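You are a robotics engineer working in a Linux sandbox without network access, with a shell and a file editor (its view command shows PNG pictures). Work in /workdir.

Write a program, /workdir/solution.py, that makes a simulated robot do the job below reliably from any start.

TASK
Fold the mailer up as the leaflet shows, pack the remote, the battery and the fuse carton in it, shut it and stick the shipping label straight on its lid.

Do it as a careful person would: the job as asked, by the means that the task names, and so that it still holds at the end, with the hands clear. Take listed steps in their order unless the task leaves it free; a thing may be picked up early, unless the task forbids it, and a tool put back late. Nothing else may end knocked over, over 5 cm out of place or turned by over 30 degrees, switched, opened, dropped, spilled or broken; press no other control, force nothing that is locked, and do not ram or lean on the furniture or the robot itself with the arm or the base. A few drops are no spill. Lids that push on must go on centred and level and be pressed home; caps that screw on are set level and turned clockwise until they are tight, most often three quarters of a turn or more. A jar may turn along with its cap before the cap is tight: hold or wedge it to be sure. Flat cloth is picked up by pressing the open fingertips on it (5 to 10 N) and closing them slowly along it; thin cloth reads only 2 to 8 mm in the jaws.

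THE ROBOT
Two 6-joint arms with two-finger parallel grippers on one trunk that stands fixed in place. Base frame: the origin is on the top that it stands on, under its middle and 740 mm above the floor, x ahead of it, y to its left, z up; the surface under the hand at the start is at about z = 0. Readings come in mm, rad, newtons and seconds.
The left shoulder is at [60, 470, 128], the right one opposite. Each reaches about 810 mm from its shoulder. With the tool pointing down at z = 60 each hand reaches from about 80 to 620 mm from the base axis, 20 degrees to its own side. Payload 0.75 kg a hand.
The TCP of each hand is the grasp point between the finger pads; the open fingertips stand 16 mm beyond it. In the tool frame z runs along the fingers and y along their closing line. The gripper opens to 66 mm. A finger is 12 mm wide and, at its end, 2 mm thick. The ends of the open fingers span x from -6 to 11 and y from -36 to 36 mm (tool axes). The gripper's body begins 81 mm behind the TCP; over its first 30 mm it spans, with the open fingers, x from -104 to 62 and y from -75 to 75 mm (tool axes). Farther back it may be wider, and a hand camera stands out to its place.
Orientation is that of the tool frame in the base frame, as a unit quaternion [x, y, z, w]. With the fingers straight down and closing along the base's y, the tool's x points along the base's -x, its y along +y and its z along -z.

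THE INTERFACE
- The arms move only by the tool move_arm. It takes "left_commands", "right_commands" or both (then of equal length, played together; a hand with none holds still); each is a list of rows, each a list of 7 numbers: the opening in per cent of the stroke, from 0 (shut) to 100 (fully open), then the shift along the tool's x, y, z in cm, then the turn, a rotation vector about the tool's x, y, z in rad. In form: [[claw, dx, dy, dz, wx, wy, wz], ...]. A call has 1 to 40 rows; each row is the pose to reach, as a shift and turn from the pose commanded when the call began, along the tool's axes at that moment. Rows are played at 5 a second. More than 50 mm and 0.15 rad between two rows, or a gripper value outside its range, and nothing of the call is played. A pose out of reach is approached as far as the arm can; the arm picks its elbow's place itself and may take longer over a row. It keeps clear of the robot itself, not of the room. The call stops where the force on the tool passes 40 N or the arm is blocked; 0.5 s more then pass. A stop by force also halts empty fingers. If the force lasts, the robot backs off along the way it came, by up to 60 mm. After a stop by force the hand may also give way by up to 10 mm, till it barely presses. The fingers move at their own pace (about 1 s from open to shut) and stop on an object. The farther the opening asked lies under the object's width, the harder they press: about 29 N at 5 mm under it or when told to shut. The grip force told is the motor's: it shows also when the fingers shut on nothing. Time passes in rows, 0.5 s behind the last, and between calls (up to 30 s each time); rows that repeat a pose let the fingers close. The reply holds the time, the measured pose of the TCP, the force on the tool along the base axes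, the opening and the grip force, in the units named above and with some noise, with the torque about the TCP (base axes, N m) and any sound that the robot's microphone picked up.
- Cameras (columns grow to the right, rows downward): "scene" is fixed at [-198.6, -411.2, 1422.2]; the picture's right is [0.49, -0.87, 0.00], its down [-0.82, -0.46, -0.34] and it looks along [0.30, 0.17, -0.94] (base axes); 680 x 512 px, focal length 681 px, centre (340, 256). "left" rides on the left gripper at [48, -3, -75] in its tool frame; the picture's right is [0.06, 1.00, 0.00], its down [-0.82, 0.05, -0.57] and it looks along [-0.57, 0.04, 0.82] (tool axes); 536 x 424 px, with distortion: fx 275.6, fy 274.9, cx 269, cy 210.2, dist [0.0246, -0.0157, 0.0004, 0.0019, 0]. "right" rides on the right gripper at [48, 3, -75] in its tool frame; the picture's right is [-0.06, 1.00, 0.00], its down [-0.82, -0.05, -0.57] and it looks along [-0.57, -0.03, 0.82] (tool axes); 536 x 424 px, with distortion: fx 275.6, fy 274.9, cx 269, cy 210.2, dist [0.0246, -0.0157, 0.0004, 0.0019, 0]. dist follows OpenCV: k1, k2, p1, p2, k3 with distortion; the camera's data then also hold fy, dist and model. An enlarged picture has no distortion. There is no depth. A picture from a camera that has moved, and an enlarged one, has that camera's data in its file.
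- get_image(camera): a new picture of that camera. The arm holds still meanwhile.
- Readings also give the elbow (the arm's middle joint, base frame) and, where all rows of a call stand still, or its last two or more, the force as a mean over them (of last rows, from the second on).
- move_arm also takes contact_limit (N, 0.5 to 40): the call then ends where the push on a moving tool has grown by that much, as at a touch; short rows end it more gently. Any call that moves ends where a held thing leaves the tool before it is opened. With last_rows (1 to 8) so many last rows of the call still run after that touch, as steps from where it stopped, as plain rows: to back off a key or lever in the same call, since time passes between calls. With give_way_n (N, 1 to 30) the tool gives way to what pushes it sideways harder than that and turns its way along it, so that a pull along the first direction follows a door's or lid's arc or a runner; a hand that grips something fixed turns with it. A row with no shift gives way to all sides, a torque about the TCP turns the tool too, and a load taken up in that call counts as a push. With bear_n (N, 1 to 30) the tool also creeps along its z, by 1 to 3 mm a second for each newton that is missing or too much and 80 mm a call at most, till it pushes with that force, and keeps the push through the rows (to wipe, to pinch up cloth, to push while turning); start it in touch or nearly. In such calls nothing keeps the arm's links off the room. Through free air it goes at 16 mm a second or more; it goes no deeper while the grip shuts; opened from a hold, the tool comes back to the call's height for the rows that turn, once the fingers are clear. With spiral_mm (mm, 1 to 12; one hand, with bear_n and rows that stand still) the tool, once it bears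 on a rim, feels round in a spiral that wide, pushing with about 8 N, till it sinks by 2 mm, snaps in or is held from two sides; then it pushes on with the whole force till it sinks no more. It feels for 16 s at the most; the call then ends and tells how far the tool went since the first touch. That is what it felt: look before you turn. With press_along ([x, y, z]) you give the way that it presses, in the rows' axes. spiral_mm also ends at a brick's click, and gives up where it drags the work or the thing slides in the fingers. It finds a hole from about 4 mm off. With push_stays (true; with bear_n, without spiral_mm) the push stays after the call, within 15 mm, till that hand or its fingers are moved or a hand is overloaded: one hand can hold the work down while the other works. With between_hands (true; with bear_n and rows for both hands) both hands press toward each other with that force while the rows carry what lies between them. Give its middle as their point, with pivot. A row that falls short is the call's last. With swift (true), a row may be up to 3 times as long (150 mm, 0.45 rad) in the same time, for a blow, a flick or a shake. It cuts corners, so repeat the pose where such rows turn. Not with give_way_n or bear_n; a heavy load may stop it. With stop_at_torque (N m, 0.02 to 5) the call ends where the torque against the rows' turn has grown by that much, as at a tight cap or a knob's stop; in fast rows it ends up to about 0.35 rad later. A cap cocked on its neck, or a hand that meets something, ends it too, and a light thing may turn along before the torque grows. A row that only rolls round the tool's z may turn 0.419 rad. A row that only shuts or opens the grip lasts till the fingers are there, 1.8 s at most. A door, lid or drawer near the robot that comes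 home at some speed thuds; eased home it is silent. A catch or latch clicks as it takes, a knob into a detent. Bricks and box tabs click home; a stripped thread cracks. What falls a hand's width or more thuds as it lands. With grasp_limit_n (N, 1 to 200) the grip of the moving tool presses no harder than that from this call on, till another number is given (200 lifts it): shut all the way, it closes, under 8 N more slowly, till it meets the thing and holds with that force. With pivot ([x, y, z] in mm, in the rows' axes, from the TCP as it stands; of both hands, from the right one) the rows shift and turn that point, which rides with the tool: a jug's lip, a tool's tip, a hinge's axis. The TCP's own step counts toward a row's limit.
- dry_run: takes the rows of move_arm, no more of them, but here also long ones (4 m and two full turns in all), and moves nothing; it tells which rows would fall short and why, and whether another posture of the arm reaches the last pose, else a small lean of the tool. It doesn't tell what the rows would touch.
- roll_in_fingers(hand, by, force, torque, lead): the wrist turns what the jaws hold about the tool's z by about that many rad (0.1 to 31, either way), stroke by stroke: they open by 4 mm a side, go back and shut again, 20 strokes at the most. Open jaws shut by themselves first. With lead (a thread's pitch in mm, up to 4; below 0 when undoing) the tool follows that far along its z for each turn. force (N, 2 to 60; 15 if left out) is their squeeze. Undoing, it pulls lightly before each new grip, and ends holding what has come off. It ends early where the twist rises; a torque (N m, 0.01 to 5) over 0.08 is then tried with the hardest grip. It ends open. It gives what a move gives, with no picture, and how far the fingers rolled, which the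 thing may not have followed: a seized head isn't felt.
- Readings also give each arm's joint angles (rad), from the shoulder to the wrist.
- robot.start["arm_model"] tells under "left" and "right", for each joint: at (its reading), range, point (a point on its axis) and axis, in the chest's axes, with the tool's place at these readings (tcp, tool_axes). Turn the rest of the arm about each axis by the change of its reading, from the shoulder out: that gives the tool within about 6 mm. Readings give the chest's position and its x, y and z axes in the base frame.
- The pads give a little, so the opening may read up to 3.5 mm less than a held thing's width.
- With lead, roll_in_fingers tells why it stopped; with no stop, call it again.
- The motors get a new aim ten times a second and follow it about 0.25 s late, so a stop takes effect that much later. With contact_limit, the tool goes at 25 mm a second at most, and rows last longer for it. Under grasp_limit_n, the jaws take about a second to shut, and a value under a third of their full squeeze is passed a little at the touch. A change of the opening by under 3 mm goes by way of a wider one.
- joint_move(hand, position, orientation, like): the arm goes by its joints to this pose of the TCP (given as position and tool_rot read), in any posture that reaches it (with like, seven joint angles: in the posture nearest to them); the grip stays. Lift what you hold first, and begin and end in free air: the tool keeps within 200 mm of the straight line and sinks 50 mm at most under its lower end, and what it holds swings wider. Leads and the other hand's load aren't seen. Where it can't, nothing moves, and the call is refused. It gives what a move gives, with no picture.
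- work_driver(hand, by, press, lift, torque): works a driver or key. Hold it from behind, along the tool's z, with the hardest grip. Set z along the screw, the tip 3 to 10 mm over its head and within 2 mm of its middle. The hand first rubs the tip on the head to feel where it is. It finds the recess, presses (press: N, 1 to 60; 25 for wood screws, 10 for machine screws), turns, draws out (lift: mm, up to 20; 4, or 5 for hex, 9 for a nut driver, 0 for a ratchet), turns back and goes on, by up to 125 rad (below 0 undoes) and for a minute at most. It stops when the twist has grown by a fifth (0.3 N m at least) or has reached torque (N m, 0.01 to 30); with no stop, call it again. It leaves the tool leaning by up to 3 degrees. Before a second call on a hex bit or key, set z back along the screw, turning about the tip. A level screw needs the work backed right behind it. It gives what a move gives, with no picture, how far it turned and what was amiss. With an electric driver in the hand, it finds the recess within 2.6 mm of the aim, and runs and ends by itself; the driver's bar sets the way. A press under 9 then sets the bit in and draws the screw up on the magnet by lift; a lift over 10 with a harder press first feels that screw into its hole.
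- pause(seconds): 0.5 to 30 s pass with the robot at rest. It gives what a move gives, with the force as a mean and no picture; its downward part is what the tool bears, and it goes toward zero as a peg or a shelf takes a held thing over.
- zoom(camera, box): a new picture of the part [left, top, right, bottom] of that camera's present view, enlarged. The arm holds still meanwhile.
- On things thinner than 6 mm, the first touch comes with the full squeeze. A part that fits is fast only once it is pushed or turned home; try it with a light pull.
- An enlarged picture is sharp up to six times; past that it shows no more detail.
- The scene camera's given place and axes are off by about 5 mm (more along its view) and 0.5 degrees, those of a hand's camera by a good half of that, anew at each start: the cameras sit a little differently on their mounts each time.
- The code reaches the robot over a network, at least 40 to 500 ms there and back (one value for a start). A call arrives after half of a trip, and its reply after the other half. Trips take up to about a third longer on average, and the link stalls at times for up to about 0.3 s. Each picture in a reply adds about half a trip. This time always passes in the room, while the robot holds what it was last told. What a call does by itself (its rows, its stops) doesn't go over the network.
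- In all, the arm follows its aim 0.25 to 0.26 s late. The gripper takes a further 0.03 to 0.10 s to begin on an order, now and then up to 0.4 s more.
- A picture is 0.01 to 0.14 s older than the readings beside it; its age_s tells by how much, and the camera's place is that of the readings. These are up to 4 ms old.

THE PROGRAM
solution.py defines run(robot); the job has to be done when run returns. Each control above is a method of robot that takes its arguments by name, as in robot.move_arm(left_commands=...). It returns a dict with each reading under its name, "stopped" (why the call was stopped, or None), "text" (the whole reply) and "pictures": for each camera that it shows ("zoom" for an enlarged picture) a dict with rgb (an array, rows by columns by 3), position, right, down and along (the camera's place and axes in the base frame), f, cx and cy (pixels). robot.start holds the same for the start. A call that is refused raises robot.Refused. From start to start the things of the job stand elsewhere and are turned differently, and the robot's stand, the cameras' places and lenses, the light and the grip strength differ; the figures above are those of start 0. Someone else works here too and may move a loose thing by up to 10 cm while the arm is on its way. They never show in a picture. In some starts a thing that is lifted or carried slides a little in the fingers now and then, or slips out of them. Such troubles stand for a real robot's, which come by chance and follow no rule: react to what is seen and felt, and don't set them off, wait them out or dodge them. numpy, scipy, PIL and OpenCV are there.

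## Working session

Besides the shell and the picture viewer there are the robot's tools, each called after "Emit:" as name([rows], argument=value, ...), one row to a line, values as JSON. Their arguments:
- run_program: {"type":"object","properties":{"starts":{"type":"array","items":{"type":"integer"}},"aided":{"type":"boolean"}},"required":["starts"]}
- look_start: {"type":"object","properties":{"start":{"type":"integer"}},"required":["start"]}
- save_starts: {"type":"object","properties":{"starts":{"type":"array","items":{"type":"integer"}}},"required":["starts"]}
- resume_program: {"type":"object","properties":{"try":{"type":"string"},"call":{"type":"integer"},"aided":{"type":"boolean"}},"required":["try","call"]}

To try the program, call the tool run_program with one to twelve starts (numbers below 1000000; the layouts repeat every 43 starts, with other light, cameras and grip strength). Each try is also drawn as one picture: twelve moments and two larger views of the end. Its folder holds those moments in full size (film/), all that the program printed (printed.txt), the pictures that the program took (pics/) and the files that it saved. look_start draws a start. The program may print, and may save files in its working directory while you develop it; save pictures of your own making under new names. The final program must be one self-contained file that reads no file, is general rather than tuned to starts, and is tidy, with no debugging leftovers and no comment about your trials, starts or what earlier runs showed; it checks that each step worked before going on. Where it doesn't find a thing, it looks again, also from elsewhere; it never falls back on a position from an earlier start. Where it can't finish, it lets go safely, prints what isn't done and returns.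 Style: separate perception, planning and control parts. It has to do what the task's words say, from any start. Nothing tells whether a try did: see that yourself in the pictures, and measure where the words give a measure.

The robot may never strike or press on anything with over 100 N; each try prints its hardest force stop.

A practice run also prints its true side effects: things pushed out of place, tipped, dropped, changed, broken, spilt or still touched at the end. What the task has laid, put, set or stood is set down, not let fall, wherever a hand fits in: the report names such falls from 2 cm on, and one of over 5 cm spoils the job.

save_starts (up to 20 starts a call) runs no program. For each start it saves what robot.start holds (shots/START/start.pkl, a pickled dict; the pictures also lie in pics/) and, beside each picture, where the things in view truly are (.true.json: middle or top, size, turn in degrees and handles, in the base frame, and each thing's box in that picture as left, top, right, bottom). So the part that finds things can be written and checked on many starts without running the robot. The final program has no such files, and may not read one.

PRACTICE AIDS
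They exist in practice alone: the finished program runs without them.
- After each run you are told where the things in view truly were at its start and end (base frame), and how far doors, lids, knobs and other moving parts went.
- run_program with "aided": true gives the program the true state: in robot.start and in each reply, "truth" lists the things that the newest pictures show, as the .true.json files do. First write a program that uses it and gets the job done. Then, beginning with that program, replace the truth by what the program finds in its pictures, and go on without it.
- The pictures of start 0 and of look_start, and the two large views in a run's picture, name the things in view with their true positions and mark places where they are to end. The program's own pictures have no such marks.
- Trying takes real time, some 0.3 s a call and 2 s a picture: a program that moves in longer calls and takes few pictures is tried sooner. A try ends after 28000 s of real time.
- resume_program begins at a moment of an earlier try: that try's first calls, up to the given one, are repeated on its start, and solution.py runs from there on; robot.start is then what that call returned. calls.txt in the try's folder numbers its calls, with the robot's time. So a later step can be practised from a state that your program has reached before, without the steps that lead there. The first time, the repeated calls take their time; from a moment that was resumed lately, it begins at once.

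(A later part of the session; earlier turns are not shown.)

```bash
                expected, found = models[hand].frame(q) @ models[hand].camera_turn @ mounts[hand], shift @ found
                rows.append(weights @ np.r_[expected.p - found.p, 300 * cv2.Rodrigues(expected.R @ found.R.T)[0].ravel()])
        return np.concatenate(rows)

    fit = least_squares(misfit, np.zeros(32 + 3 * len(rounds)), max_nfev=6, x_scale=100)
    models, shifts = unpack(least_squares(misfit, fit.x, loss='soft_l1', f_scale=3, max_nfev=4).x)
    return models, shifts[-1]


'''
open('src/20_perception.py','w').write(s)

s=open('src/40_control.py').read()
a=s.index('class Way:'); b=s.index('class Arm:'); s=s[:a]+'''class Blocked(Exception):
    """A force stopped the hands."""


class CannotGoOn(Exception):
    """The job can't be finished."""


'''+s[b:]
s=s.replace('''        self.hand, self.model, self.mount = hand, ArmModel(hand), None
        self.read(reply)
''','''        self.hand, self.model = hand, ArmModel(hand)
        self.read(reply)
        self.mount = self.told_mount = (self.tcp @ Frame(TIP)).inverse() @ View(reply['pictures'][hand]).frame
''').replace("Way(self.frame, min(self.width, STROKE), np.zeros(3))","Way(self.frame, min(self.width, STROKE))")
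s=s.replace("self.width, self.force = reply[self.hand + '_width'], vec(*reply[self.hand + '_force'])","self.width = reply[self.hand + '_width']")
a=s.index('    def route('); b=s.index('    def rest(')
s=s[:a]+'''    def camera(self, q):
        return self.model.frame(q) @ self.model.camera_turn @ self.mount

    def by_joints(self, ways):
        """The same ways with others between them, so that each joint turns evenly."""
        route = [self.aim]
        for goal in ways:
            ends = route[-1].frame, goal.frame
            a, b = map(self.model.angles, ends)
            count = int(np.abs(b - a).max() / 0.14) + 2
            for q, z in zip(np.linspace(a, b, count)[1:-1], np.linspace(ends[0].p[2], ends[1].p[2], count)[1:-1]):
                frame = self.model.frame(q)
                route.append(Way(frame.shifted(UP * max(z - frame.p[2], 0)), goal.opening))
            route.append(goal)
        return route[1:]

'''+s[b:]
a=s.index('class Rig:')
s=s[:a]+'''class Rig:
    """Both arms, the cameras and the microphone."""

    def __init__(self, robot):
        self.robot, self.clicks = robot, 0
        self.arms = {hand: Arm(hand, robot.start) for hand in HANDS}
        self.scene = View(robot.start['pictures']['scene'])

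    def __getitem__(self, hand):
        return self.arms[hand]

    def commands(self, ways, speed, turn):
        """Each hand's commanded frame and opening, row by row."""
        commands = {hand: [(self[hand].sent, self[hand].aim.opening)] for hand in HANDS}
        legs = max(map(len, ways.values()), default=1)
        for i in range(legs):
            last = {hand: self[hand].aim for hand in HANDS}
            goal = {hand: ways[hand][i] if i < len(ways.get(hand, ())) else last[hand] for hand in HANDS}
            ends = [(last[hand].frame, goal[hand].frame) for hand in HANDS]
            count = rows_between(ends, speed / 5, turn / 5)
            eased = [count - 0.45, count - 0.13] if i == legs - 1 and rows_between(ends, 9, 0.04) > count else []
            for k in vec(*range(1, count), *eased, count) / count:
                pairs = []
                for hand, arm in self.arms.items():
                    a, b = last[hand], goal[hand]
                    arm.aim = Way(a.frame.toward(b.frame, k), b.opening, a.push + (b.push - a.push) * k)
                    pairs.append((commands[hand][-1][0], arm.command(arm.aim) if hand in ways else arm.rest()))
                parts = rows_between(pairs, 49, 0.148)
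                for hand, (a, b) in zip(HANDS, pairs):
                    commands[hand] += [(a.toward(b, (j + 1) / parts), goal[hand].opening) for j in range(parts)]
        return {hand: rows[1:] for hand, rows in commands.items()}

    def play(self, commands):
        first = 0
        while first < len(commands['left']):
            reply = self.robot.move_arm(**{hand + '_commands': self[hand].rows(commands[hand][first:first + 40]) for hand in HANDS})
            self.clicks += (reply.get('heard') or '').count('click')
            for arm in self.arms.values():
                arm.read(reply)
                if reply['stopped']:
                    arm.sent = arm.tcp
            row = re.search(r'stopped in row (\\d+).*left the tool', reply['text'])
            if reply['stopped'] and not row:
                for arm in self.arms.values():
                    arm.wanted, arm.aim = arm.q, Way(arm.frame, arm.aim.opening)
                raise Blocked(reply['stopped'])
            first += max(1, int(row[1]) - 1) if row else 40

    def move(self, ways, speed=160, turn=0.68, learn=0, wait=0, by_joints=False):
        """Takes the hands through their ways together, at mm and rad a second; learns that share of the final error."""
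        if by_joints:
            ways = {hand: self[hand].by_joints(some) for hand, some in ways.items()}
        self.play(self.commands(ways, speed, turn))
        for hand in ways:
            if not self[hand].aim.push.any():
                self[hand].bias += learn * np.clip(self[hand].q - self[hand].wanted, -0.015, 0.015)
        if wait:
            self.play({hand: rows * int(wait * 5) for hand, rows in self.commands({}, speed, turn).items()})

    def perform(self, moves, frame=Frame()):
        for ways, how in moves:
            self.move({hand: [w.placed(frame) for w in some] for hand, some in ways.items()}, **how)

    def swing(self, hand, *ways, learn=0):
        self.move({hand: ways}, FAST, 0.73, learn, by_joints=True)

    def let_go(self):
        """Both hands ease off, open a little and rise."""
        loose = {hand: Way(arm.frame, min(arm.width + 12, STROKE)) for hand, arm in self.arms.items()}
        self.move({hand: [w] * 3 + [w.but(max(170 - w.frame.p[2], 0))] for hand, w in loose.items()}, speed=80)

    def look(self, hand):
        """A view from a hand's camera, with the frame that it truly has."""
        arm = self[hand]
        view = View(self.robot.get_image(camera=hand)['pictures'][hand])
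        view.hand, view.q = hand, inverse(hand, view.frame @ arm.told_mount.inverse() @ Frame(-TIP))
        view.frame = arm.camera(view.q)
        if arm.mount is not arm.told_mount:
            self.hide_fingers(view)
        return view

    def hide_fingers(self, view):
        arm = self[view.hand]
        for finger in both_fingers(FINGER, arm.width):
            view.hide((view.frame @ arm.mount.inverse())(finger))

    def overview(self):
        """The scene camera's view of the table, enlarged."""
        at = self.scene.project(corners((-60, 700), (-600, 600), [0]))
        height, width = self.scene.free.shape
        box = [int(x) for x in (*np.maximum(at.min(0), 0), *np.minimum(at.max(0), (width, height)))]
        return View(self.robot.zoom(camera='scene', box=box)['pictures']['zoom'], self.scene.frame)


'''
open('src/40_control.py','w').write(s)
EOF
cat > src/36_handling.py <<'EOF'
# ---- Looking round, and handling the items and the label
SURVEY = [way((250, -150, 260), (5, 0), -90, STROKE), way((165, 0, 165), (25, -20), -35, STROKE), HOME,
          way((160, 40, 160), (15, 15), 35, STROKE), way((270, 70, 270), (5, 0), 90, STROKE)]
CLOSE_SURVEY = [way((150, -30, 100), (20, -25), -35, STROKE), way((135, 40, 90), (3, -6), -6, STROKE),
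                way((160, 130, 120), (15, 28), 35, STROKE), way((190, 20, 100), (31, 5), 0, STROKE), HOME]
WIDE_SURVEY = [way((u, v, 280), camera=camera, opening=STROKE) for u, v, camera in ((420, 60, -90), (200, -120, 45))]
PACKING_PLACES = {'remote': 0, 'battery': -54, 'fuse carton': 55}


def near_shoulder(hand, goal, height):
    """A way on the line from the shoulder to the goal, close enough in for the arm to swing round freely."""
    out = (goal.frame.p - SHOULDER[hand])[:2]
    return Way(Frame((*(SHOULDER[hand][:2] + unit(out) * np.clip(np.linalg.norm(out), 270, 330)), height), goal.frame.R), goal.opening)


def with_mailer(room, mailer):
    points = mailer.frame(mailer.points())
    for name, low, high in (('walls', 12, 80), ('lid', 80, 260)):
        some = points[(points[:, 2] > low) & (points[:, 2] <= high)]
        if len(some):
            room = room.adding(name, map_discs(some, 6), some[:, 2].max())
    return room


def item_grip(lean=10):
    return way((0, 0, 6), (0, -lean), 90, STROKE)


def best_item_grip(room, name, item):
    """The hand for an item, the item's frame turned to suit that hand, and the hand's lean."""
    def merit(option):
        hand, frame, lean = option
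        ways = {hand: [item_grip(lean).but(up).placed(frame) for up in (0, 60)]}
        near = np.linalg.norm(item.p - SHOULDER[hand])
        return min(room.without(*ITEMS).slack(ways)[0], 8) + min(reach_slack(ways)[0], 60) / 30 - lean / 3 - near / 100

    return max(product(HANDS, (item, item @ on_table(0, 0, np.pi)), (10, 19)), key=merit)


def best_viewpoint(room, hand, point, height, camera):
    """A way from which the hand's camera sees the point clear of the fingers, turned as nearly as can be as asked."""
    def viewpoint(bearing, lean):
        R = hand_axes(unit((SHOULDER[hand] - point)[:2]) * lean, bearing)
        return Way(Frame(point + R @ (0.22 * height - 25, 0, -height), R), STROKE)

    def merit(option):
        return min(room.slack({hand: [viewpoint(*option)]})[0], AMPLE) - abs(option[0] - camera) / 30 - option[1] / 10

    return viewpoint(*max(product(camera + np.arange(-180, 180, 30), (0, 15, 30)), key=merit))


def parking_place(room, name, hand, item, lean, wanted):
    """A frame for an item that is clear of the points where room is wanted, and can be got to in a straight line."""
    here = pose_of(item)
    poses = here + corners(np.arange(-300, 301, 20), np.arange(-300, 301, 20), np.arange(-60, 61, 30) * DEG)
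    others, outline = room.without(name), along_edges(rectangle(ITEMS[name]), 20)[0]
    ways = {hand: [item_grip(lean)]}
    clear = Room().adding('wanted', map_discs(wanted, 12), 100).gaps(carried(outline, poses)).min(1)
    slack = [others.slack(ways, poses, outline), clear - 20]
    slack += [others.slack({hand: [item_grip(lean).but(40)]}, here + (poses - here) * share, outline + UP * 40) + 10
              for share in (0.25, 0.5, 0.75)]
    score = np.minimum(np.min(slack, 0), 20) - np.linalg.norm((poses - here) * (1, 1, 40), axis=1) / 25
    return on_table(*poses[score.argmax()])


def packing_ways(name, hand, lean):
    """The way into the box and the place to let go. The small items go in tilted, so the fingers clear the walls."""
    u, width = PACKING_PLACES[name], ITEMS[name][0]
    tilt = -np.sign(u) * 16 * DEG
    put = item_grip(lean).but(opening=width - 5).placed(Frame((u, 4, 3.5 + abs(np.sin(tilt)) * width / 2), rot_y(tilt)))
    beside = way((200, -60, 125), (5, -12), 90, put.opening).on_side_of(hand)
    return [beside] + [Way(Frame(p, put.frame.R), put.opening) for p in ((u / 2, -50, 112), (u * 0.6, 0, 104))] + [put.but(22)], put


LABEL_GRIPS = [(60, 0)] + [(bend, s * skew) for bend, skew in ((55, 25), (45, 45), (35, 65)) for s in (1, -1)]


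def label_pinch(skew):
    """Where on the label the fingers pinch, turned so that the hand comes from -y."""
    return on_table(12 * np.sin(skew * DEG), FEEDER_LIP - 5 - 6 * abs(np.sin(skew * DEG)), skew * DEG)


def peel_label(bend, skew, camera):
    """Ways in the label's frame: to its free end, under it to bend it up and pinch it, and off the feeder."""
    lip = Frame((0, FEEDER_LIP, 0))
    pinch = lip @ Frame(R=rot_x(-bend * DEG)) @ lip.inverse() @ label_pinch(skew) @ way((0, 0, 0), (0, -90), camera).frame

    def lower_tip(y, z, opening):
        return Way(pinch.shifted(vec(0, y, z) + rot_x(-bend * DEG) @ UP * opening / 2), opening)

    return ([lower_tip(-30, z, 60) for z in (60, -20)],
            [lower_tip(*spot) for spot in ((-10, -18, 60), (-8, -11, 50), (-4, -4, 40))]
            + [lower_tip(0, 0, opening) for opening in (30, 22, 14, 7, 0, 0)],
            [lower_tip(10, 21, 0), lower_tip(35, 76, 0)])


def stick_label(plan, target, skew, camera):
    """Holds the lid down, lets the label's far end touch, lays it back, draws the finger out and wipes it down."""
    pinch, s = target @ label_pinch(skew), SIDE[plan.hand]
    free = label_pinch(skew).local(rectangle(LABEL))[:, 1].max()
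    pin = way((68, target.p[1], target.p[2] - 1), (35, 5), -90)

    def lower_tip(v, z, opening=0):
        return way((0, v, z), (0, -42), camera, opening, BACKWARD).placed(pinch).on_side_of(plan.hand)

    def wipe(u, v, up=0):
        return way(target((u, v, up - 2)) * (s, 1, 1), (8, 0), push=-UP * 6 * (not up))

    plan.go([lower_tip(20, free + 45)], [way((200, 0, 150), (25, 5), -90), pin.but(30)])
    plan.hold(pin, 14)
    plan.go([lower_tip(0.3 * free, 0.75 * free + 10)], learn=0.4)
    plan.go([lower_tip(0.32 * free, 0.75 * free), lower_tip(0.22 * free, 0.43 * free), lower_tip(7, 6)], speed=40)
    plan.go([lower_tip(7, 6, opening) for opening in (8, 16, 24)] + [lower_tip(-34, 9, 24), lower_tip(-44, 36, 24)], speed=40)
    plan.go([wipe(0, 30, 60)], by_joints=True)
    plan.go([wipe(0, 30, 12)], learn=0.3)
    strokes = [(0, 30), (0, -35), (12, -35), (12, 35), (23, 35), (23, -35), (-12, -35), (-12, 35), (-23, 35), (-23, -35)]
    plan.go([wipe(*spot) for spot in strokes], speed=60)
    plan.leave([wipe(-23, -35, 40)], [pin, pin.but(30), way((200, 0, 150), (25, 5), -90)])


def hands_apart(plan):
    """About the least gap between the hands at the ends of a plan's moves."""
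    now, gaps = {hand: HOME.on_side_of(hand) for hand in HANDS}, []
    for ways, _ in plan.moves:
        now.update({hand: some[-1] for hand, some in ways.items()})
        gaps.append(np.linalg.norm(now['left'].points()[:, None] - now['right'].points(), axis=-1).min())
    return min(gaps)


def label_place(mailer):
    """The label's frame on the shut lid, in the mailer's frame."""
    return Frame(panel_frame('lid', mailer.angles)((15, 187, 0)))


def label_options(room, label, mailer):
    """Ways to take the label and stick it on, as (merit, hand, grip, half turns on the lid), the best first."""
    options, around = [], with_mailer(room, mailer)
    for hand, (bend, skew), camera in product(HANDS, LABEL_GRIPS, (0, 180)):
        near, pinch, off = ([w.placed(label) for w in ways] for ways in peel_label(bend, skew, camera))
        slack = min(around.without('feeder').slack({hand: near + pinch[-1:] + off})[0],
                    around.gaps(np.concatenate([w.frame(GRIPPER_WIRE) for w in near + pinch])).min() - 8)
        for turns in (0, 1) if slack > -40 else ():
            plan = Plan(hand)
            stick_label(plan, label_place(mailer) @ on_table(0, 0, turns * np.pi), skew, camera)
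            least = min(slack, room.slack(plan.ways(), pose_of(mailer.frame)[None])[0], hands_apart(plan) - 25, AMPLE)
            options.append((least - abs(skew) / 8 - 2 * turns, hand, (bend, skew, camera), turns))
    return sorted(options, reverse=True)


EOF
cat > src/50_job.py <<'EOF'
# ======================================================================
# The job: look, do the next step, look whether it worked
# ======================================================================
class Job:
    TRIES = 4

    def __init__(self, robot):
        self.rig, self.tries, self.rounds = Rig(robot), Counter(), []
        self.mailer = self.label = self.fixed = None
        self.items = {}

    def count(self, *what, most=TRIES):
        self.tries[what] += 1
        if self.tries[what] > most:
            raise CannotGoOn('this kept failing: ' + ' '.join(what).replace('_', ' '))

    @property
    def room(self):
        return furnish(self.fixed, self.items, self.label)

    def go_home(self):
        self.rig.move({hand: [HOME.on_side_of(hand).placed(self.station)] for hand in HANDS}, FAST, 0.73, by_joints=True)

    @property
    def station(self):
        """The mailer's frame, as far as that is one to work in."""
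        x, y, yaw = pose_of(self.mailer.frame)
        off = wrap(yaw - BEST_STATION[2])
        return on_table(*np.clip((x, y), STATIONS.min(0)[:2], STATIONS.max(0)[:2]), BEST_STATION[2] + off * (abs(off) < 0.45))

    # ---- Looking
    def look_from(self, ways, frame):
        views = []
        for w in ways:
            self.rig.move({hand: [w.on_side_of(hand).placed(frame)] for hand in HANDS}, FAST, learn=0.4 * (w is not HOME))
            views += [self.rig.look(hand) for hand in HANDS]
        return views

    def calibrate(self, views):
        """Learns the arms' errors from views of the flat mailer, and with them its exact place."""
        rig = self.rig
        self.rounds.append([])
        for _ in range(2):
            found = [(view, locate_camera(view, self.mailer.frame)) for view in views]
            self.rounds[-1] = [(view.hand, view.q, *place) for view, place in found if place]
            models, shift = fit_arms(self.rounds, {hand: rig[hand].mount for hand in HANDS})
            self.mailer = Mailer(shift @ self.mailer.frame)
            for hand, arm in rig.arms.items():
                arm.model, arm.aim = models[hand], Way(models[hand].frame(arm.wanted), arm.aim.opening)
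            for view in views:
                view.frame = rig[view.hand].camera(view.q)
            if len(self.rounds[-1]) > 0.8 * len(views):
                break

    def survey(self):
        """Finds the mailer, the items, the label and the free table."""
        rig, middle = self.rig, on_table(*BEST_STATION)
        views, overviews = [], []
        for w in SURVEY:
            views += self.look_from([w], middle)
            if w in (SURVEY[0], SURVEY[-1]):
                overviews.append(rig.overview())
        for hand, arm in rig.arms.items():
            arm.mount = fit_mount([view for view in views if view.hand == hand], arm.mount, STROKE)
        for view in views:
            rig.hide_fingers(view)
        blank = next(filter(None, map(find_blank, overviews + [rig.scene] + views)), None)
        if blank is None:
            raise CannotGoOn('the mailer is not to be seen')
        self.mailer = Mailer(blank)
        self.calibrate(views)
        located = next(filter(None, (locate_camera(view, self.mailer.frame, 0.15) for view in overviews)), None)
        for view in overviews + [rig.scene] if located else ():
            view.frame = located[0]
        views += overviews
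        found = {name: self.search(name, views) for name in (*ITEMS, 'label')}
        self.label, self.items = found.pop('label'), found
        self.fixed = fixtures(clear_table(views + [rig.scene]), self.mailer, self.items, self.label)

    def search(self, name, views):
        """A thing's rough frame; more views from elsewhere are added till it shows."""
        for w in [None, *WIDE_SURVEY, SURVEY[0], SURVEY[-1]]:
            if w:
                self.go_home()
                views += self.look_from([w], on_table(*BEST_STATION)) + [self.rig.overview()]
            frame = search_thing(views, name)
            if frame:
                return frame
        raise CannotGoOn(f'the {name} is not to be seen')

    def look_closely(self, hand, name, rough, height, camera):
        """A thing's exact frame, or None, from a hand's camera over where it was last seen."""
        viewpoint = best_viewpoint(with_mailer(self.room, self.mailer), hand, rough.p, height, camera)
        if np.linalg.norm(viewpoint.frame.p - self.rig[hand].frame.p) > 200:
            self.rig.swing(hand, near_shoulder(hand, viewpoint, 220))
        self.rig.swing(hand, viewpoint)
        return find_thing(self.rig.look(hand), name)

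    def withdraw(self, hand):
        aim = self.rig[hand].aim
        self.rig.move({hand: [aim.but(max(110 - aim.frame.p[2], 0)), near_shoulder(hand, aim, 220)]}, FAST)
        self.go_home()

    def observe(self, expected):
        """Sees from both hands where the mailer stands and how far its creases are folded."""
        before, self.mailer = self.mailer, expected
        if any(np.linalg.norm(self.rig[hand].aim.frame.p - HOME.on_side_of(hand).placed(self.station).frame.p) > 30 for hand in HANDS):
            self.go_home()
        self.mailer = fit_mailer([self.rig.look(hand) for hand in HANDS], expected, before)

    # ---- Items
    def pick_up(self, name):
        """Grips an item and lifts it a little. Gives the hand, the item's frame on the table and the hand's lean."""
        rig, height = self.rig, 170
        while True:
            self.count('pick up', name, most=14)
            last = self.items[name]
            hand, frame, lean = best_item_grip(with_mailer(self.room, self.mailer), name, last)
            seen = self.look_closely(hand, name, frame, height, frame.yaw / DEG + 90)
            if seen is None:
                if height == 170:
                    self.withdraw(hand)
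                    self.items[name] = self.search(name, [rig.overview()])
                    self.go_home()
                height = 170
                continue
            self.items[name] = seen
            if height == 170 or np.linalg.norm(seen.p - last.p) > 15:
                height = 85
                continue
            frame = on_table(*seen.p[:2], frame.yaw + wrap(2 * (seen.yaw - frame.yaw)) / 2)
            grip, width = item_grip(lean).placed(frame), ITEMS[name][0]
            rig.swing(hand, grip.but(35), learn=0.4)
            rig.move({hand: [grip]}, speed=60)
            rig.move({hand: [grip.but(opening=width - 5)]})
            rig.move({hand: [grip.but(32, width - 5)]}, speed=100)
            if self.holds(hand, name):
                return hand, frame, lean
            rig.move({hand: [grip.but(2, width - 5)] + [grip.but(2)] * 3 + [grip.but(60)]}, speed=100)
            height = 170

    def holds(self, hand, name):
        return -4.2 < self.rig[hand].width - ITEMS[name][0] < 3

    def clear_items(self, wanted):
        """Sets aside the items that lie where these points have to go."""
        for name in self.items:
            if self.room.only(name).gaps(wanted).min() < 14:
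                hand, frame, lean = self.pick_up(name)
                place = parking_place(with_mailer(self.room, self.mailer), name, hand, frame, lean, wanted[wanted[:, 2] < 35])
                grip = item_grip(lean).but(opening=ITEMS[name][0] - 5).placed(place)
                self.rig.move({hand: [grip.but(30)]})
                self.rig.move({hand: [grip.but(0.5)]}, speed=60)
                self.rig.move({hand: [grip.but(0.5, STROKE)]})
                self.items[name] = place
                self.withdraw(hand)

    def pack(self):
        rig = self.rig
        while self.items:
            name = next(iter(self.items))
            self.count('pack', name)
            hand, _, lean = self.pick_up(name)
            way_in, put = packing_ways(name, hand, lean)
            way_in, put = [w.placed(self.mailer.frame) for w in way_in], put.placed(self.mailer.frame)
            rig.move({hand: [near_shoulder(hand, rig[hand].aim, 110)]})
            rig.swing(hand, way_in[0])
            if self.holds(hand, name):
                rig.move({hand: way_in[1:-1]}, learn=0.3)
                self.note(hand)
                rig.move({hand: way_in[-1:]}, speed=90, learn=0.3)
                rig.move({hand: [put]}, speed=40)
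                if self.holds(hand, name):
                    del self.items[name]
                rig.move({hand: [put.but(opening=put.opening + 11)]})
                rig.move({hand: [w.but(opening=put.opening + 11) for w in way_in[::-1]]}, FAST)
            self.observe(self.mailer)

    def note(self, hand):
        pass

    # ---- Folding
    def slide_to(self, goal):
        """Moves the mailer to a pose, after the items that are in its way or in that of the coming steps."""
        while np.linalg.norm(wrap((pose_of(self.mailer.frame) - goal) / (1000, 1000, 1)) * (1000, 1000, 150)) > 12:
            self.count('slide the mailer', most=14)
            mailer, flat = self.mailer, self.mailer.angles['front'] < WALL_STILL_UP
            path = slide_path(self.room, mailer, goal)
            fixed = self.room.without(*ITEMS)
            end, moves = cage(fixed, path) if flat else tow(fixed, mailer, path)
            if not moves:
                return
            later = [carried(swept(plans[0].ways()), goal[None])[0] for plans, _ in coming_steps(mailer)]
            self.clear_items(np.concatenate([*carried(mailer.points(), path), *(swept(ways) for ways, _ in moves), *later]))
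            self.rig.perform(moves)
            self.observe(mailer.changed(on_table(*path[end])))

    def set_up(self):
        """Brings the flat mailer to where both arms can work on it, and calibrates them there."""
        self.go_home()
        self.slide_to(best_station(self.room.without(*ITEMS), self.mailer))
        pose = pose_of(self.station)[None]
        ways = [w for w in CLOSE_SURVEY if w is HOME or self.room.slack({hand: [w.on_side_of(hand)] for hand in HANDS}, pose)[0] > 0]
        self.calibrate(self.look_from(ways, self.station))

    def best_plan(self, pose):
        fixed = self.room.without(*ITEMS)
        return max(((fixed.slack(plan.ways(), pose[None])[0], plan) for plan in next_plans(self.mailer)), key=lambda pair: pair[0])

    def do_step(self, step):
        slack, plan = self.best_plan(pose_of(self.mailer.frame))
        if slack < 0 and step is not press_lid and self.mailer.angles['lid'] < 30:
            goal = best_station(self.room.without(*ITEMS), self.mailer)
            if self.best_plan(goal)[0] > slack + 5:
                self.slide_to(goal)
                slack, plan = self.best_plan(pose_of(self.mailer.frame))
        self.count(step.__name__, plan.hand)
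        self.clear_items(self.mailer.frame(swept(plan.ways())))
        clicks = self.rig.clicks
        try:
            self.rig.perform(plan.moves, self.mailer.frame)
        except Blocked:
            self.rig.let_go()
        self.observe(self.mailer.changed(None, plan.result))
        if step is not roll_side or self.side_is_shut(plan.hand, self.rig.clicks > clicks):
            self.mailer.done |= plan.done

    def side_is_shut(self, hand, clicked):
        angles = as_seen_by(hand, self.mailer.angles)
        return angles[OUTER] > 80 and angles[RIM] + angles[INNER] > (150 if clicked else 168)

    def fold(self):
        while (step := next_step(self.mailer)[0]) not in (crease_lid, tuck_in, press_lid, None):
            self.do_step(step)

    def shut(self):
        while step := next_step(self.mailer)[0]:
            self.do_step(step)

    # ---- The label
    def stick(self):
        rig, refused = self.rig, []
        while True:
            self.count('take the label', most=6)
            hand = min(HANDS, key=lambda hand: np.linalg.norm(self.label.p - SHOULDER[hand]))
            seen = self.look_closely(hand, 'label', self.label, 100, -90 * SIDE[hand])
            if seen is None:
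                self.withdraw(hand)
                self.label = self.search('label', [rig.overview()])
                continue
            self.label = seen
            options = [option for option in label_options(self.room, seen, self.mailer) if option[1:3] not in refused]
            if not options:
                raise CannotGoOn('no hand can get at the label')
            if options[0][1] != hand:
                self.withdraw(hand)
            _, hand, grip, turns = options[0]
            near, pinch, off = ([w.placed(seen) for w in ways] for ways in peel_label(*grip))
            rig.swing(hand, near_shoulder(hand, near[0], 240))
            rig.move({hand: near}, learn=0.4)
            if np.linalg.norm(rig[hand].frame.p - near[-1].frame.p) < 7:
                break
            refused.append((hand, grip))
            rig.move({hand: near[:1]})
            self.withdraw(hand)
        self.note(hand)
        rig.move({hand: pinch}, speed=35)
        rig.move({hand: off}, speed=40)
        plan = Plan(hand)
        stick_label(plan, label_place(self.mailer) @ on_table(0, 0, turns * np.pi), *grip[1:])
        rig.move({hand: [near_shoulder(hand, off[-1], 240)]})
        rig.swing(hand, plan.ways()[hand][0].but(30).placed(self.mailer.frame))
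        self.note(OTHER[hand])
        rig.perform(plan.moves, self.mailer.frame)
        self.observe(self.mailer)


def run(robot):
    job = Job(robot)
    stages = [(job.survey, 'finding the things'), (job.set_up, 'placing the mailer'), (job.fold, 'folding the mailer'),
              (job.pack, 'packing the items'), (job.shut, 'shutting the lid'), (job.stick, 'sticking the label on')]
    for i, (stage, _) in enumerate(stages):
        try:
            stage()
        except (CannotGoOn, Blocked, robot.Refused) as reason:
            print(f'Stopped: {reason}. Not done: {", ".join(name for _, name in stages[i:])}.')
            job.rig.let_go()
            return
EOF
python3 - <<'EOF'
s=open('/workdir/src/30_planning.py').read()
a=s.index('def furnish('); b=s.index('# ---- Where the mailer should stand')
s=s[:a]+'''def fixtures(clear, mailer, items, label):
    """The room without the loose things: whatever is neither clear table nor one of them counts as tall."""
    bases = [SHOULDER[hand] for hand in HANDS]
    known = clear | map_area(mailer.frame(SLABS['blank'].points), 25) | map_area(feeder_outline(label), 40) | map_discs(bases, 175)
    for name, frame in items.items():
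        known |= map_area(frame(rectangle(ITEMS[name])), 30)
    tall = cv2.morphologyEx((~known).astype('u1'), cv2.MORPH_OPEN, np.ones((7, 7))) > 0
    room = Room().adding('tall', tall | map_discs([np.zeros(3)], 50), 1000)
    return room.adding('plates', map_discs(bases, 125), 25).adding('bases', map_discs(bases, 85), 200)


def furnish(room, items, label):
    room = room.adding('feeder', map_area(feeder_outline(label)) | map_area(label(rectangle(LABEL))), FEEDER[2])
    for name, frame in items.items():
        room = room.adding(name, map_area(frame(rectangle(ITEMS[name]))), ITEMS[name][2])
    return room


'''+s[b:]
a=s.index('def best_station('); b=s.index('def slide_path(')
s=s[:a]+'''def coming_steps(mailer, count=7):
    """The plans to choose from for each of the next steps, and the mailer as it should be before that step."""
    for _ in range(count):
        plans = next_plans(mailer)
        if plans:
            yield plans, mailer
            mailer = mailer.changed(None, plans[0].result, plans[0].done)


def best_station(room, mailer):
    """The pose with room for the next step and, as far as can be, for those after it."""
    poses = STATIONS
    score = -np.linalg.norm((poses - BEST_STATION) * (1, 1, 300), axis=1) / 40
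    for later, (plans, before) in enumerate(coming_steps(mailer)):
        slack = [room.slack(plan.ways(), poses, before.points()) for plan in plans]
        slack = np.minimum(slack[0] if later and next_step(before)[0] is roll_side else np.max(slack, 0), AMPLE)
        if later:
            score += 0.8 ** later * (np.maximum(slack, 0) + 20 * (slack > 3))
        else:
            good = slack > slack.max() - 8
            poses, score = poses[good], (score + 2 * slack)[good]
    return poses[score.argmax()]


'''+s[b:]
open('/workdir/src/30_planning.py','w').write(s)
s=open('/workdir/src/33_steps.py').read()
s=s.replace("(WALL_STILL_UP if wall in mailer.done else WALL_UP)","WALL_UP").replace("WALL_UP, WALL_STILL_UP, EAR_IN, WING_IN, TUCK_BENT = 72, 56,","WALL_UP, WALL_STILL_UP, EAR_IN, WING_IN, TUCK_BENT = 68, 56,")
s=s.replace("    plan.leave([plan.worker.but(80), way((200","    plan.done.add(('latched', plan.hand))\n    plan.leave([plan.worker.but(80), way((200")
open('/workdir/src/33_steps.py','w').write(s)
EOF
cat > src/25_mailer.py <<'EOF'
def fit_mailer(views, expected, before):
    return expected


EOF
cat > mk.sh <<'EOF'
#!/bin/bash
cd /workdir; cat src/*.py "$@" > solution.py; python3 -m py_compile solution.py; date
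EOF
cat > tools/dry.py <<'EOF'
"""plays src on a perfect robot with true things; reports moves, clearances and joint limits.  dry.py [-v] starts"""
import sys,os,pickle,time,glob,json,traceback,numpy as np
V='-v' in sys.argv
src=''.join(open(f).read() for f in sorted(glob.glob('/workdir/src/*.py'))); exec(compile(src,'solution.py','exec')); LINES=src.splitlines()
np.set_printoptions(precision=0,suppress=True,linewidth=200)
def truth(n):
    T={}
    for f in sorted(glob.glob(f'/workdir/shots/{n}/pics/*.true.json')):
        d=json.load(open(f))
        for t in (d if isinstance(d,list) else d['things']): T[t['name']]=t
    return T
class Solid:
    def __init__(s,c,step=14): s.faces=np.unique(ConvexHull(c).equations.round(4),axis=0); s.points=wire(np.array(c,float),step)
    def gap(s,p): return (p@s.faces[:,:3].T+s.faces[:,3]).max(1).min()
GS=[Solid(g) for g in GRIPPER]; FS={s:Solid(FINGER*(1,s,1)) for s in(1,-1)}
PS={n:Solid([(u,v,z) for u,v in p[3] for z in(0,CARD)],8) for n,p in PANELS.items()}
def parts(w): return [(w.frame,s) for s in GS]+[(w.frame@Frame((0,s*w.opening/2,0)),f) for s,f in FS.items()]
def gapb(A,B):
    g=[]
    for a,b in((A,B),(B,A)):
        p=np.concatenate([f(s.points) for f,s in a]); g+=[s.gap(f.local(p)) for f,s in b]
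    return min(g)
class Fake:
    class Refused(Exception): pass
    def __init__(s,n): s.start=pickle.load(open(f'/workdir/shots/{n}/start.pkl','rb')); s.t=0; s.n=0
    def move_arm(s,**k):
        s.t+=len(k['left_commands'])/5+.8; s.n+=1; r=dict(s.start); r['stopped']=None; r['text']='time_s'
        for h in HANDS:
            a=job.rig[h]; F=forward(h,a.wanted); r[h+'_position']=F.p; r[h+'_tool_rot']=Rotation.from_matrix(F.R).as_quat(); r[h+'_width']=a.aim.opening+2
        return r
trace=[]; oc=Arm.command
def command(a,w): r=oc(a,w); trace.append((a.hand,w,a.wanted)); return r
Arm.command=command
om=Rig.move; moving=set()
def move(rig,ways,*a,**k):
    trace.clear(); om(rig,ways,*a,**k); o=''
    P={h:[(w,q) for hh,w,q in trace if hh==h] for h in HANDS}
    g=min([gapb(parts(a),parts(b)) for (a,_),(b,_) in list(zip(*P.values()))[::-2] if np.linalg.norm(a.frame.p-b.frame.p)<330]+[99])
    if g<(15 if V else 6): o+=f' HANDS {g:.0f}'
    for h in ways:
        Q=np.array([q for _,q in P[h]])
        for j in range(6):
            if Q[:,j].min()<[-3,-1.75,.3,-3,.17,-3][j] or Q[:,j].max()>JOINT_HIGH[j]+.03: o+=f' {h[0]}q{j} {Q[:,j].min():.2f}..{Q[:,j].max():.2f}'
        if len(Q)>1 and np.abs(np.diff(Q,axis=0)).max()>.6: o+=f' {h[0]}jump {np.abs(np.diff(Q,axis=0)).max():.2f}'
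        pts=np.concatenate([w.points() for w,_ in P[h]])
        for n in('tall','bases','feeder'):
            g=ROOM.only(n).gaps(pts).min()
            if g<4 and not(n=='feeder' and stage=='stick'): o+=f' {h[0]}:{n} {g:.0f}'
        m=job.mailer
        for n in PANELS:
            c=n; mv=False
            while c: mv|=c in moving; c=PANELS[c][0]
            fr=panel_frame(n,m.angles)
            if mv or np.allclose(fr.R,np.eye(3)) or (moving and not V): continue
            if PS[n].gap((m.frame@fr).local(pts))>25: continue
            g=min(gapb(parts(w),[(m.frame@fr,PS[n])]) for w,_ in P[h])
            if g<(3 if V else 0): o+=f' {h[0]}:{n} {g:.0f}'
    if o:
        f=[f for f in traceback.extract_stack() if f.filename=='solution.py'][-1]
        print('   !',WHERE[0] if f.name=='perform' else f.name+': '+LINES[f.lineno-1].strip()[:45],'->',o)
Rig.move=move; WHERE=['']; TAG={}
og=Plan.go
def go(p,*a,**k):
    og(p,*a,**k); f=sys._getframe(1)
    while f.f_code.co_name in('hold','leave'): f=f.f_back
    TAG[id(p.moves[-1][0])]=(p,f.f_code.co_name+': '+LINES[f.f_lineno-1].strip()[:50])
Plan.go=go; op=Rig.perform
def perform(rig,moves,frame=Frame()):
    for mv in moves:
        p,WHERE[0]=TAG.get(id(mv[0]),(None,'slide')); moving.clear()
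        moving.update(['x']+[k for k,v in p.result.items() if abs(v-job.mailer.angles[k])>20] if p else ['floor']); op(rig,[mv],frame)
    moving.clear(); LOG.append(WHERE[0].split(':')[0][:9]+(f'({p.hand[0]}{job.room.slack(p.ways(),pose_of(job.mailer.frame)[None])[0]:.0f})' if p else ''))
Rig.perform=perform
Rig.look=lambda *a:None
def find_thing(v,n): return job.label if n=='label' else job.items[n]
def spy(name,fmt):
    f=globals()[name]
    def g(*a):
        t=time.time(); r=f(*a); LOG.append(fmt(r,*a)+(f'[{time.time()-t:.1f}s]' if V else '')); return r
    globals()[name]=g
spy('best_station',lambda r,*a:f'STATION{r*(1,1,1/DEG)}'); spy('parking_place',lambda r,*a:f'PARK {a[1][:3]}{r.p[:2]}')
spy('label_options',lambda r,*a:f'LABEL {r[0][0]:.0f}{r[0][1:]}' if r else 'NOLABEL'); spy('cage',lambda r,ro,p:f'cage{r[0]}/{len(p)-1}')
spy('slide_path',lambda r,ro,m,g:f'path{ro.without(*ITEMS).gaps(carried(m.points(),r[2:])).min():.0f}')
for n in map(int,[a for a in sys.argv[1:] if a!='-v']):
    fake=Fake(n); job=Job(fake); T=truth(n); F=lambda k,z=0:on_table(*T[k]['centre'][:2],T[k]['yaw']*DEG,z); LOG=[]; TAG.clear()
    job.mailer=Mailer(F('mailer')); job.items={k:F(k) for k in ITEMS}; job.label=F('shipping label',75)
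    g=map_grid(0); v=job.rig.scene; tab=clear_table([v])
    ys,xs=np.nonzero(cv2.morphologyEx(tab.astype('u1'),cv2.MORPH_OPEN,np.ones((5,5)))); clear=cv2.fillConvexPoly(np.zeros(MAP_SHAPE,'u1'),cv2.convexHull(np.c_[xs,ys].astype('i4')),1)>0
    if n not in(5,37): clear|=(g[...,0]>-80)&(g[...,0]<690)&(abs(g[...,1])<560)
    if 'leaflet' in T: clear&=~map_area(F('leaflet')(rectangle(T['leaflet']['size'])))
    else:
        w=cv2.morphologyEx((v.from_above((v.brightness>105)&~v.table&~v.card,g)&((g[...,0]>440)|(g[...,0]<0))).astype('u1'),cv2.MORPH_CLOSE,np.ones((25,25)))>0; clear&=~w
    job.fixed=fixtures(clear,job.mailer,job.items,job.label); ROOM=job.room
    try:
        for stage in('set_up','fold','pack','shut','stick'): getattr(job,stage)()
    except CannotGoOn as e: LOG.append('FAIL '+str(e))
    print(n,' '.join(LOG).replace('.]',']').replace('. ',' '),f't={fake.t:.0f} calls={fake.n}',flush=True)
EOF
./mk.sh && time python3 tools/dry.py -v 22
```

```text
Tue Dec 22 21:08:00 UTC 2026Traceback (most recent call last):
  File "/workdir/tools/dry.py", line 95, in <module>
    for stage in('set_up','fold','pack','shut','stick'): getattr(job,stage)()
                                                         ~~~~~~~~~~~~~~~~~~^^
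  File "solution.py", line 1644, in set_up
    self.calibrate(self.look_from(ways, self.station))
    ~~~~~~~~~~~~~~^^^^^^^^^^^^^^^^^^^^^^^^^^^^^^^^^^^^
  File "solution.py", line 1484, in calibrate
    found = [(view, locate_camera(view, self.mailer.frame)) for view in views]
                    ~~~~~~~~~~~~~^^^^^^^^^^^^^^^^^^^^^^^^^
  File "solution.py", line 456, in locate_camera
    points, seen, normal = SLABS['blank'].edges(view, mailer, reach, moved(x))
                                                                     ~~~~~^^^
  File "solution.py", line 449, in moved
    return Frame(view.frame.p + x[:3], rot(x[3:] / 300) @ view.frame.R)
                 ^^^^^^^^^^
AttributeError: 'NoneType' object has no attribute 'frame'

real	0m4.334s
user	0m4.065s
sys	0m0.289s
```

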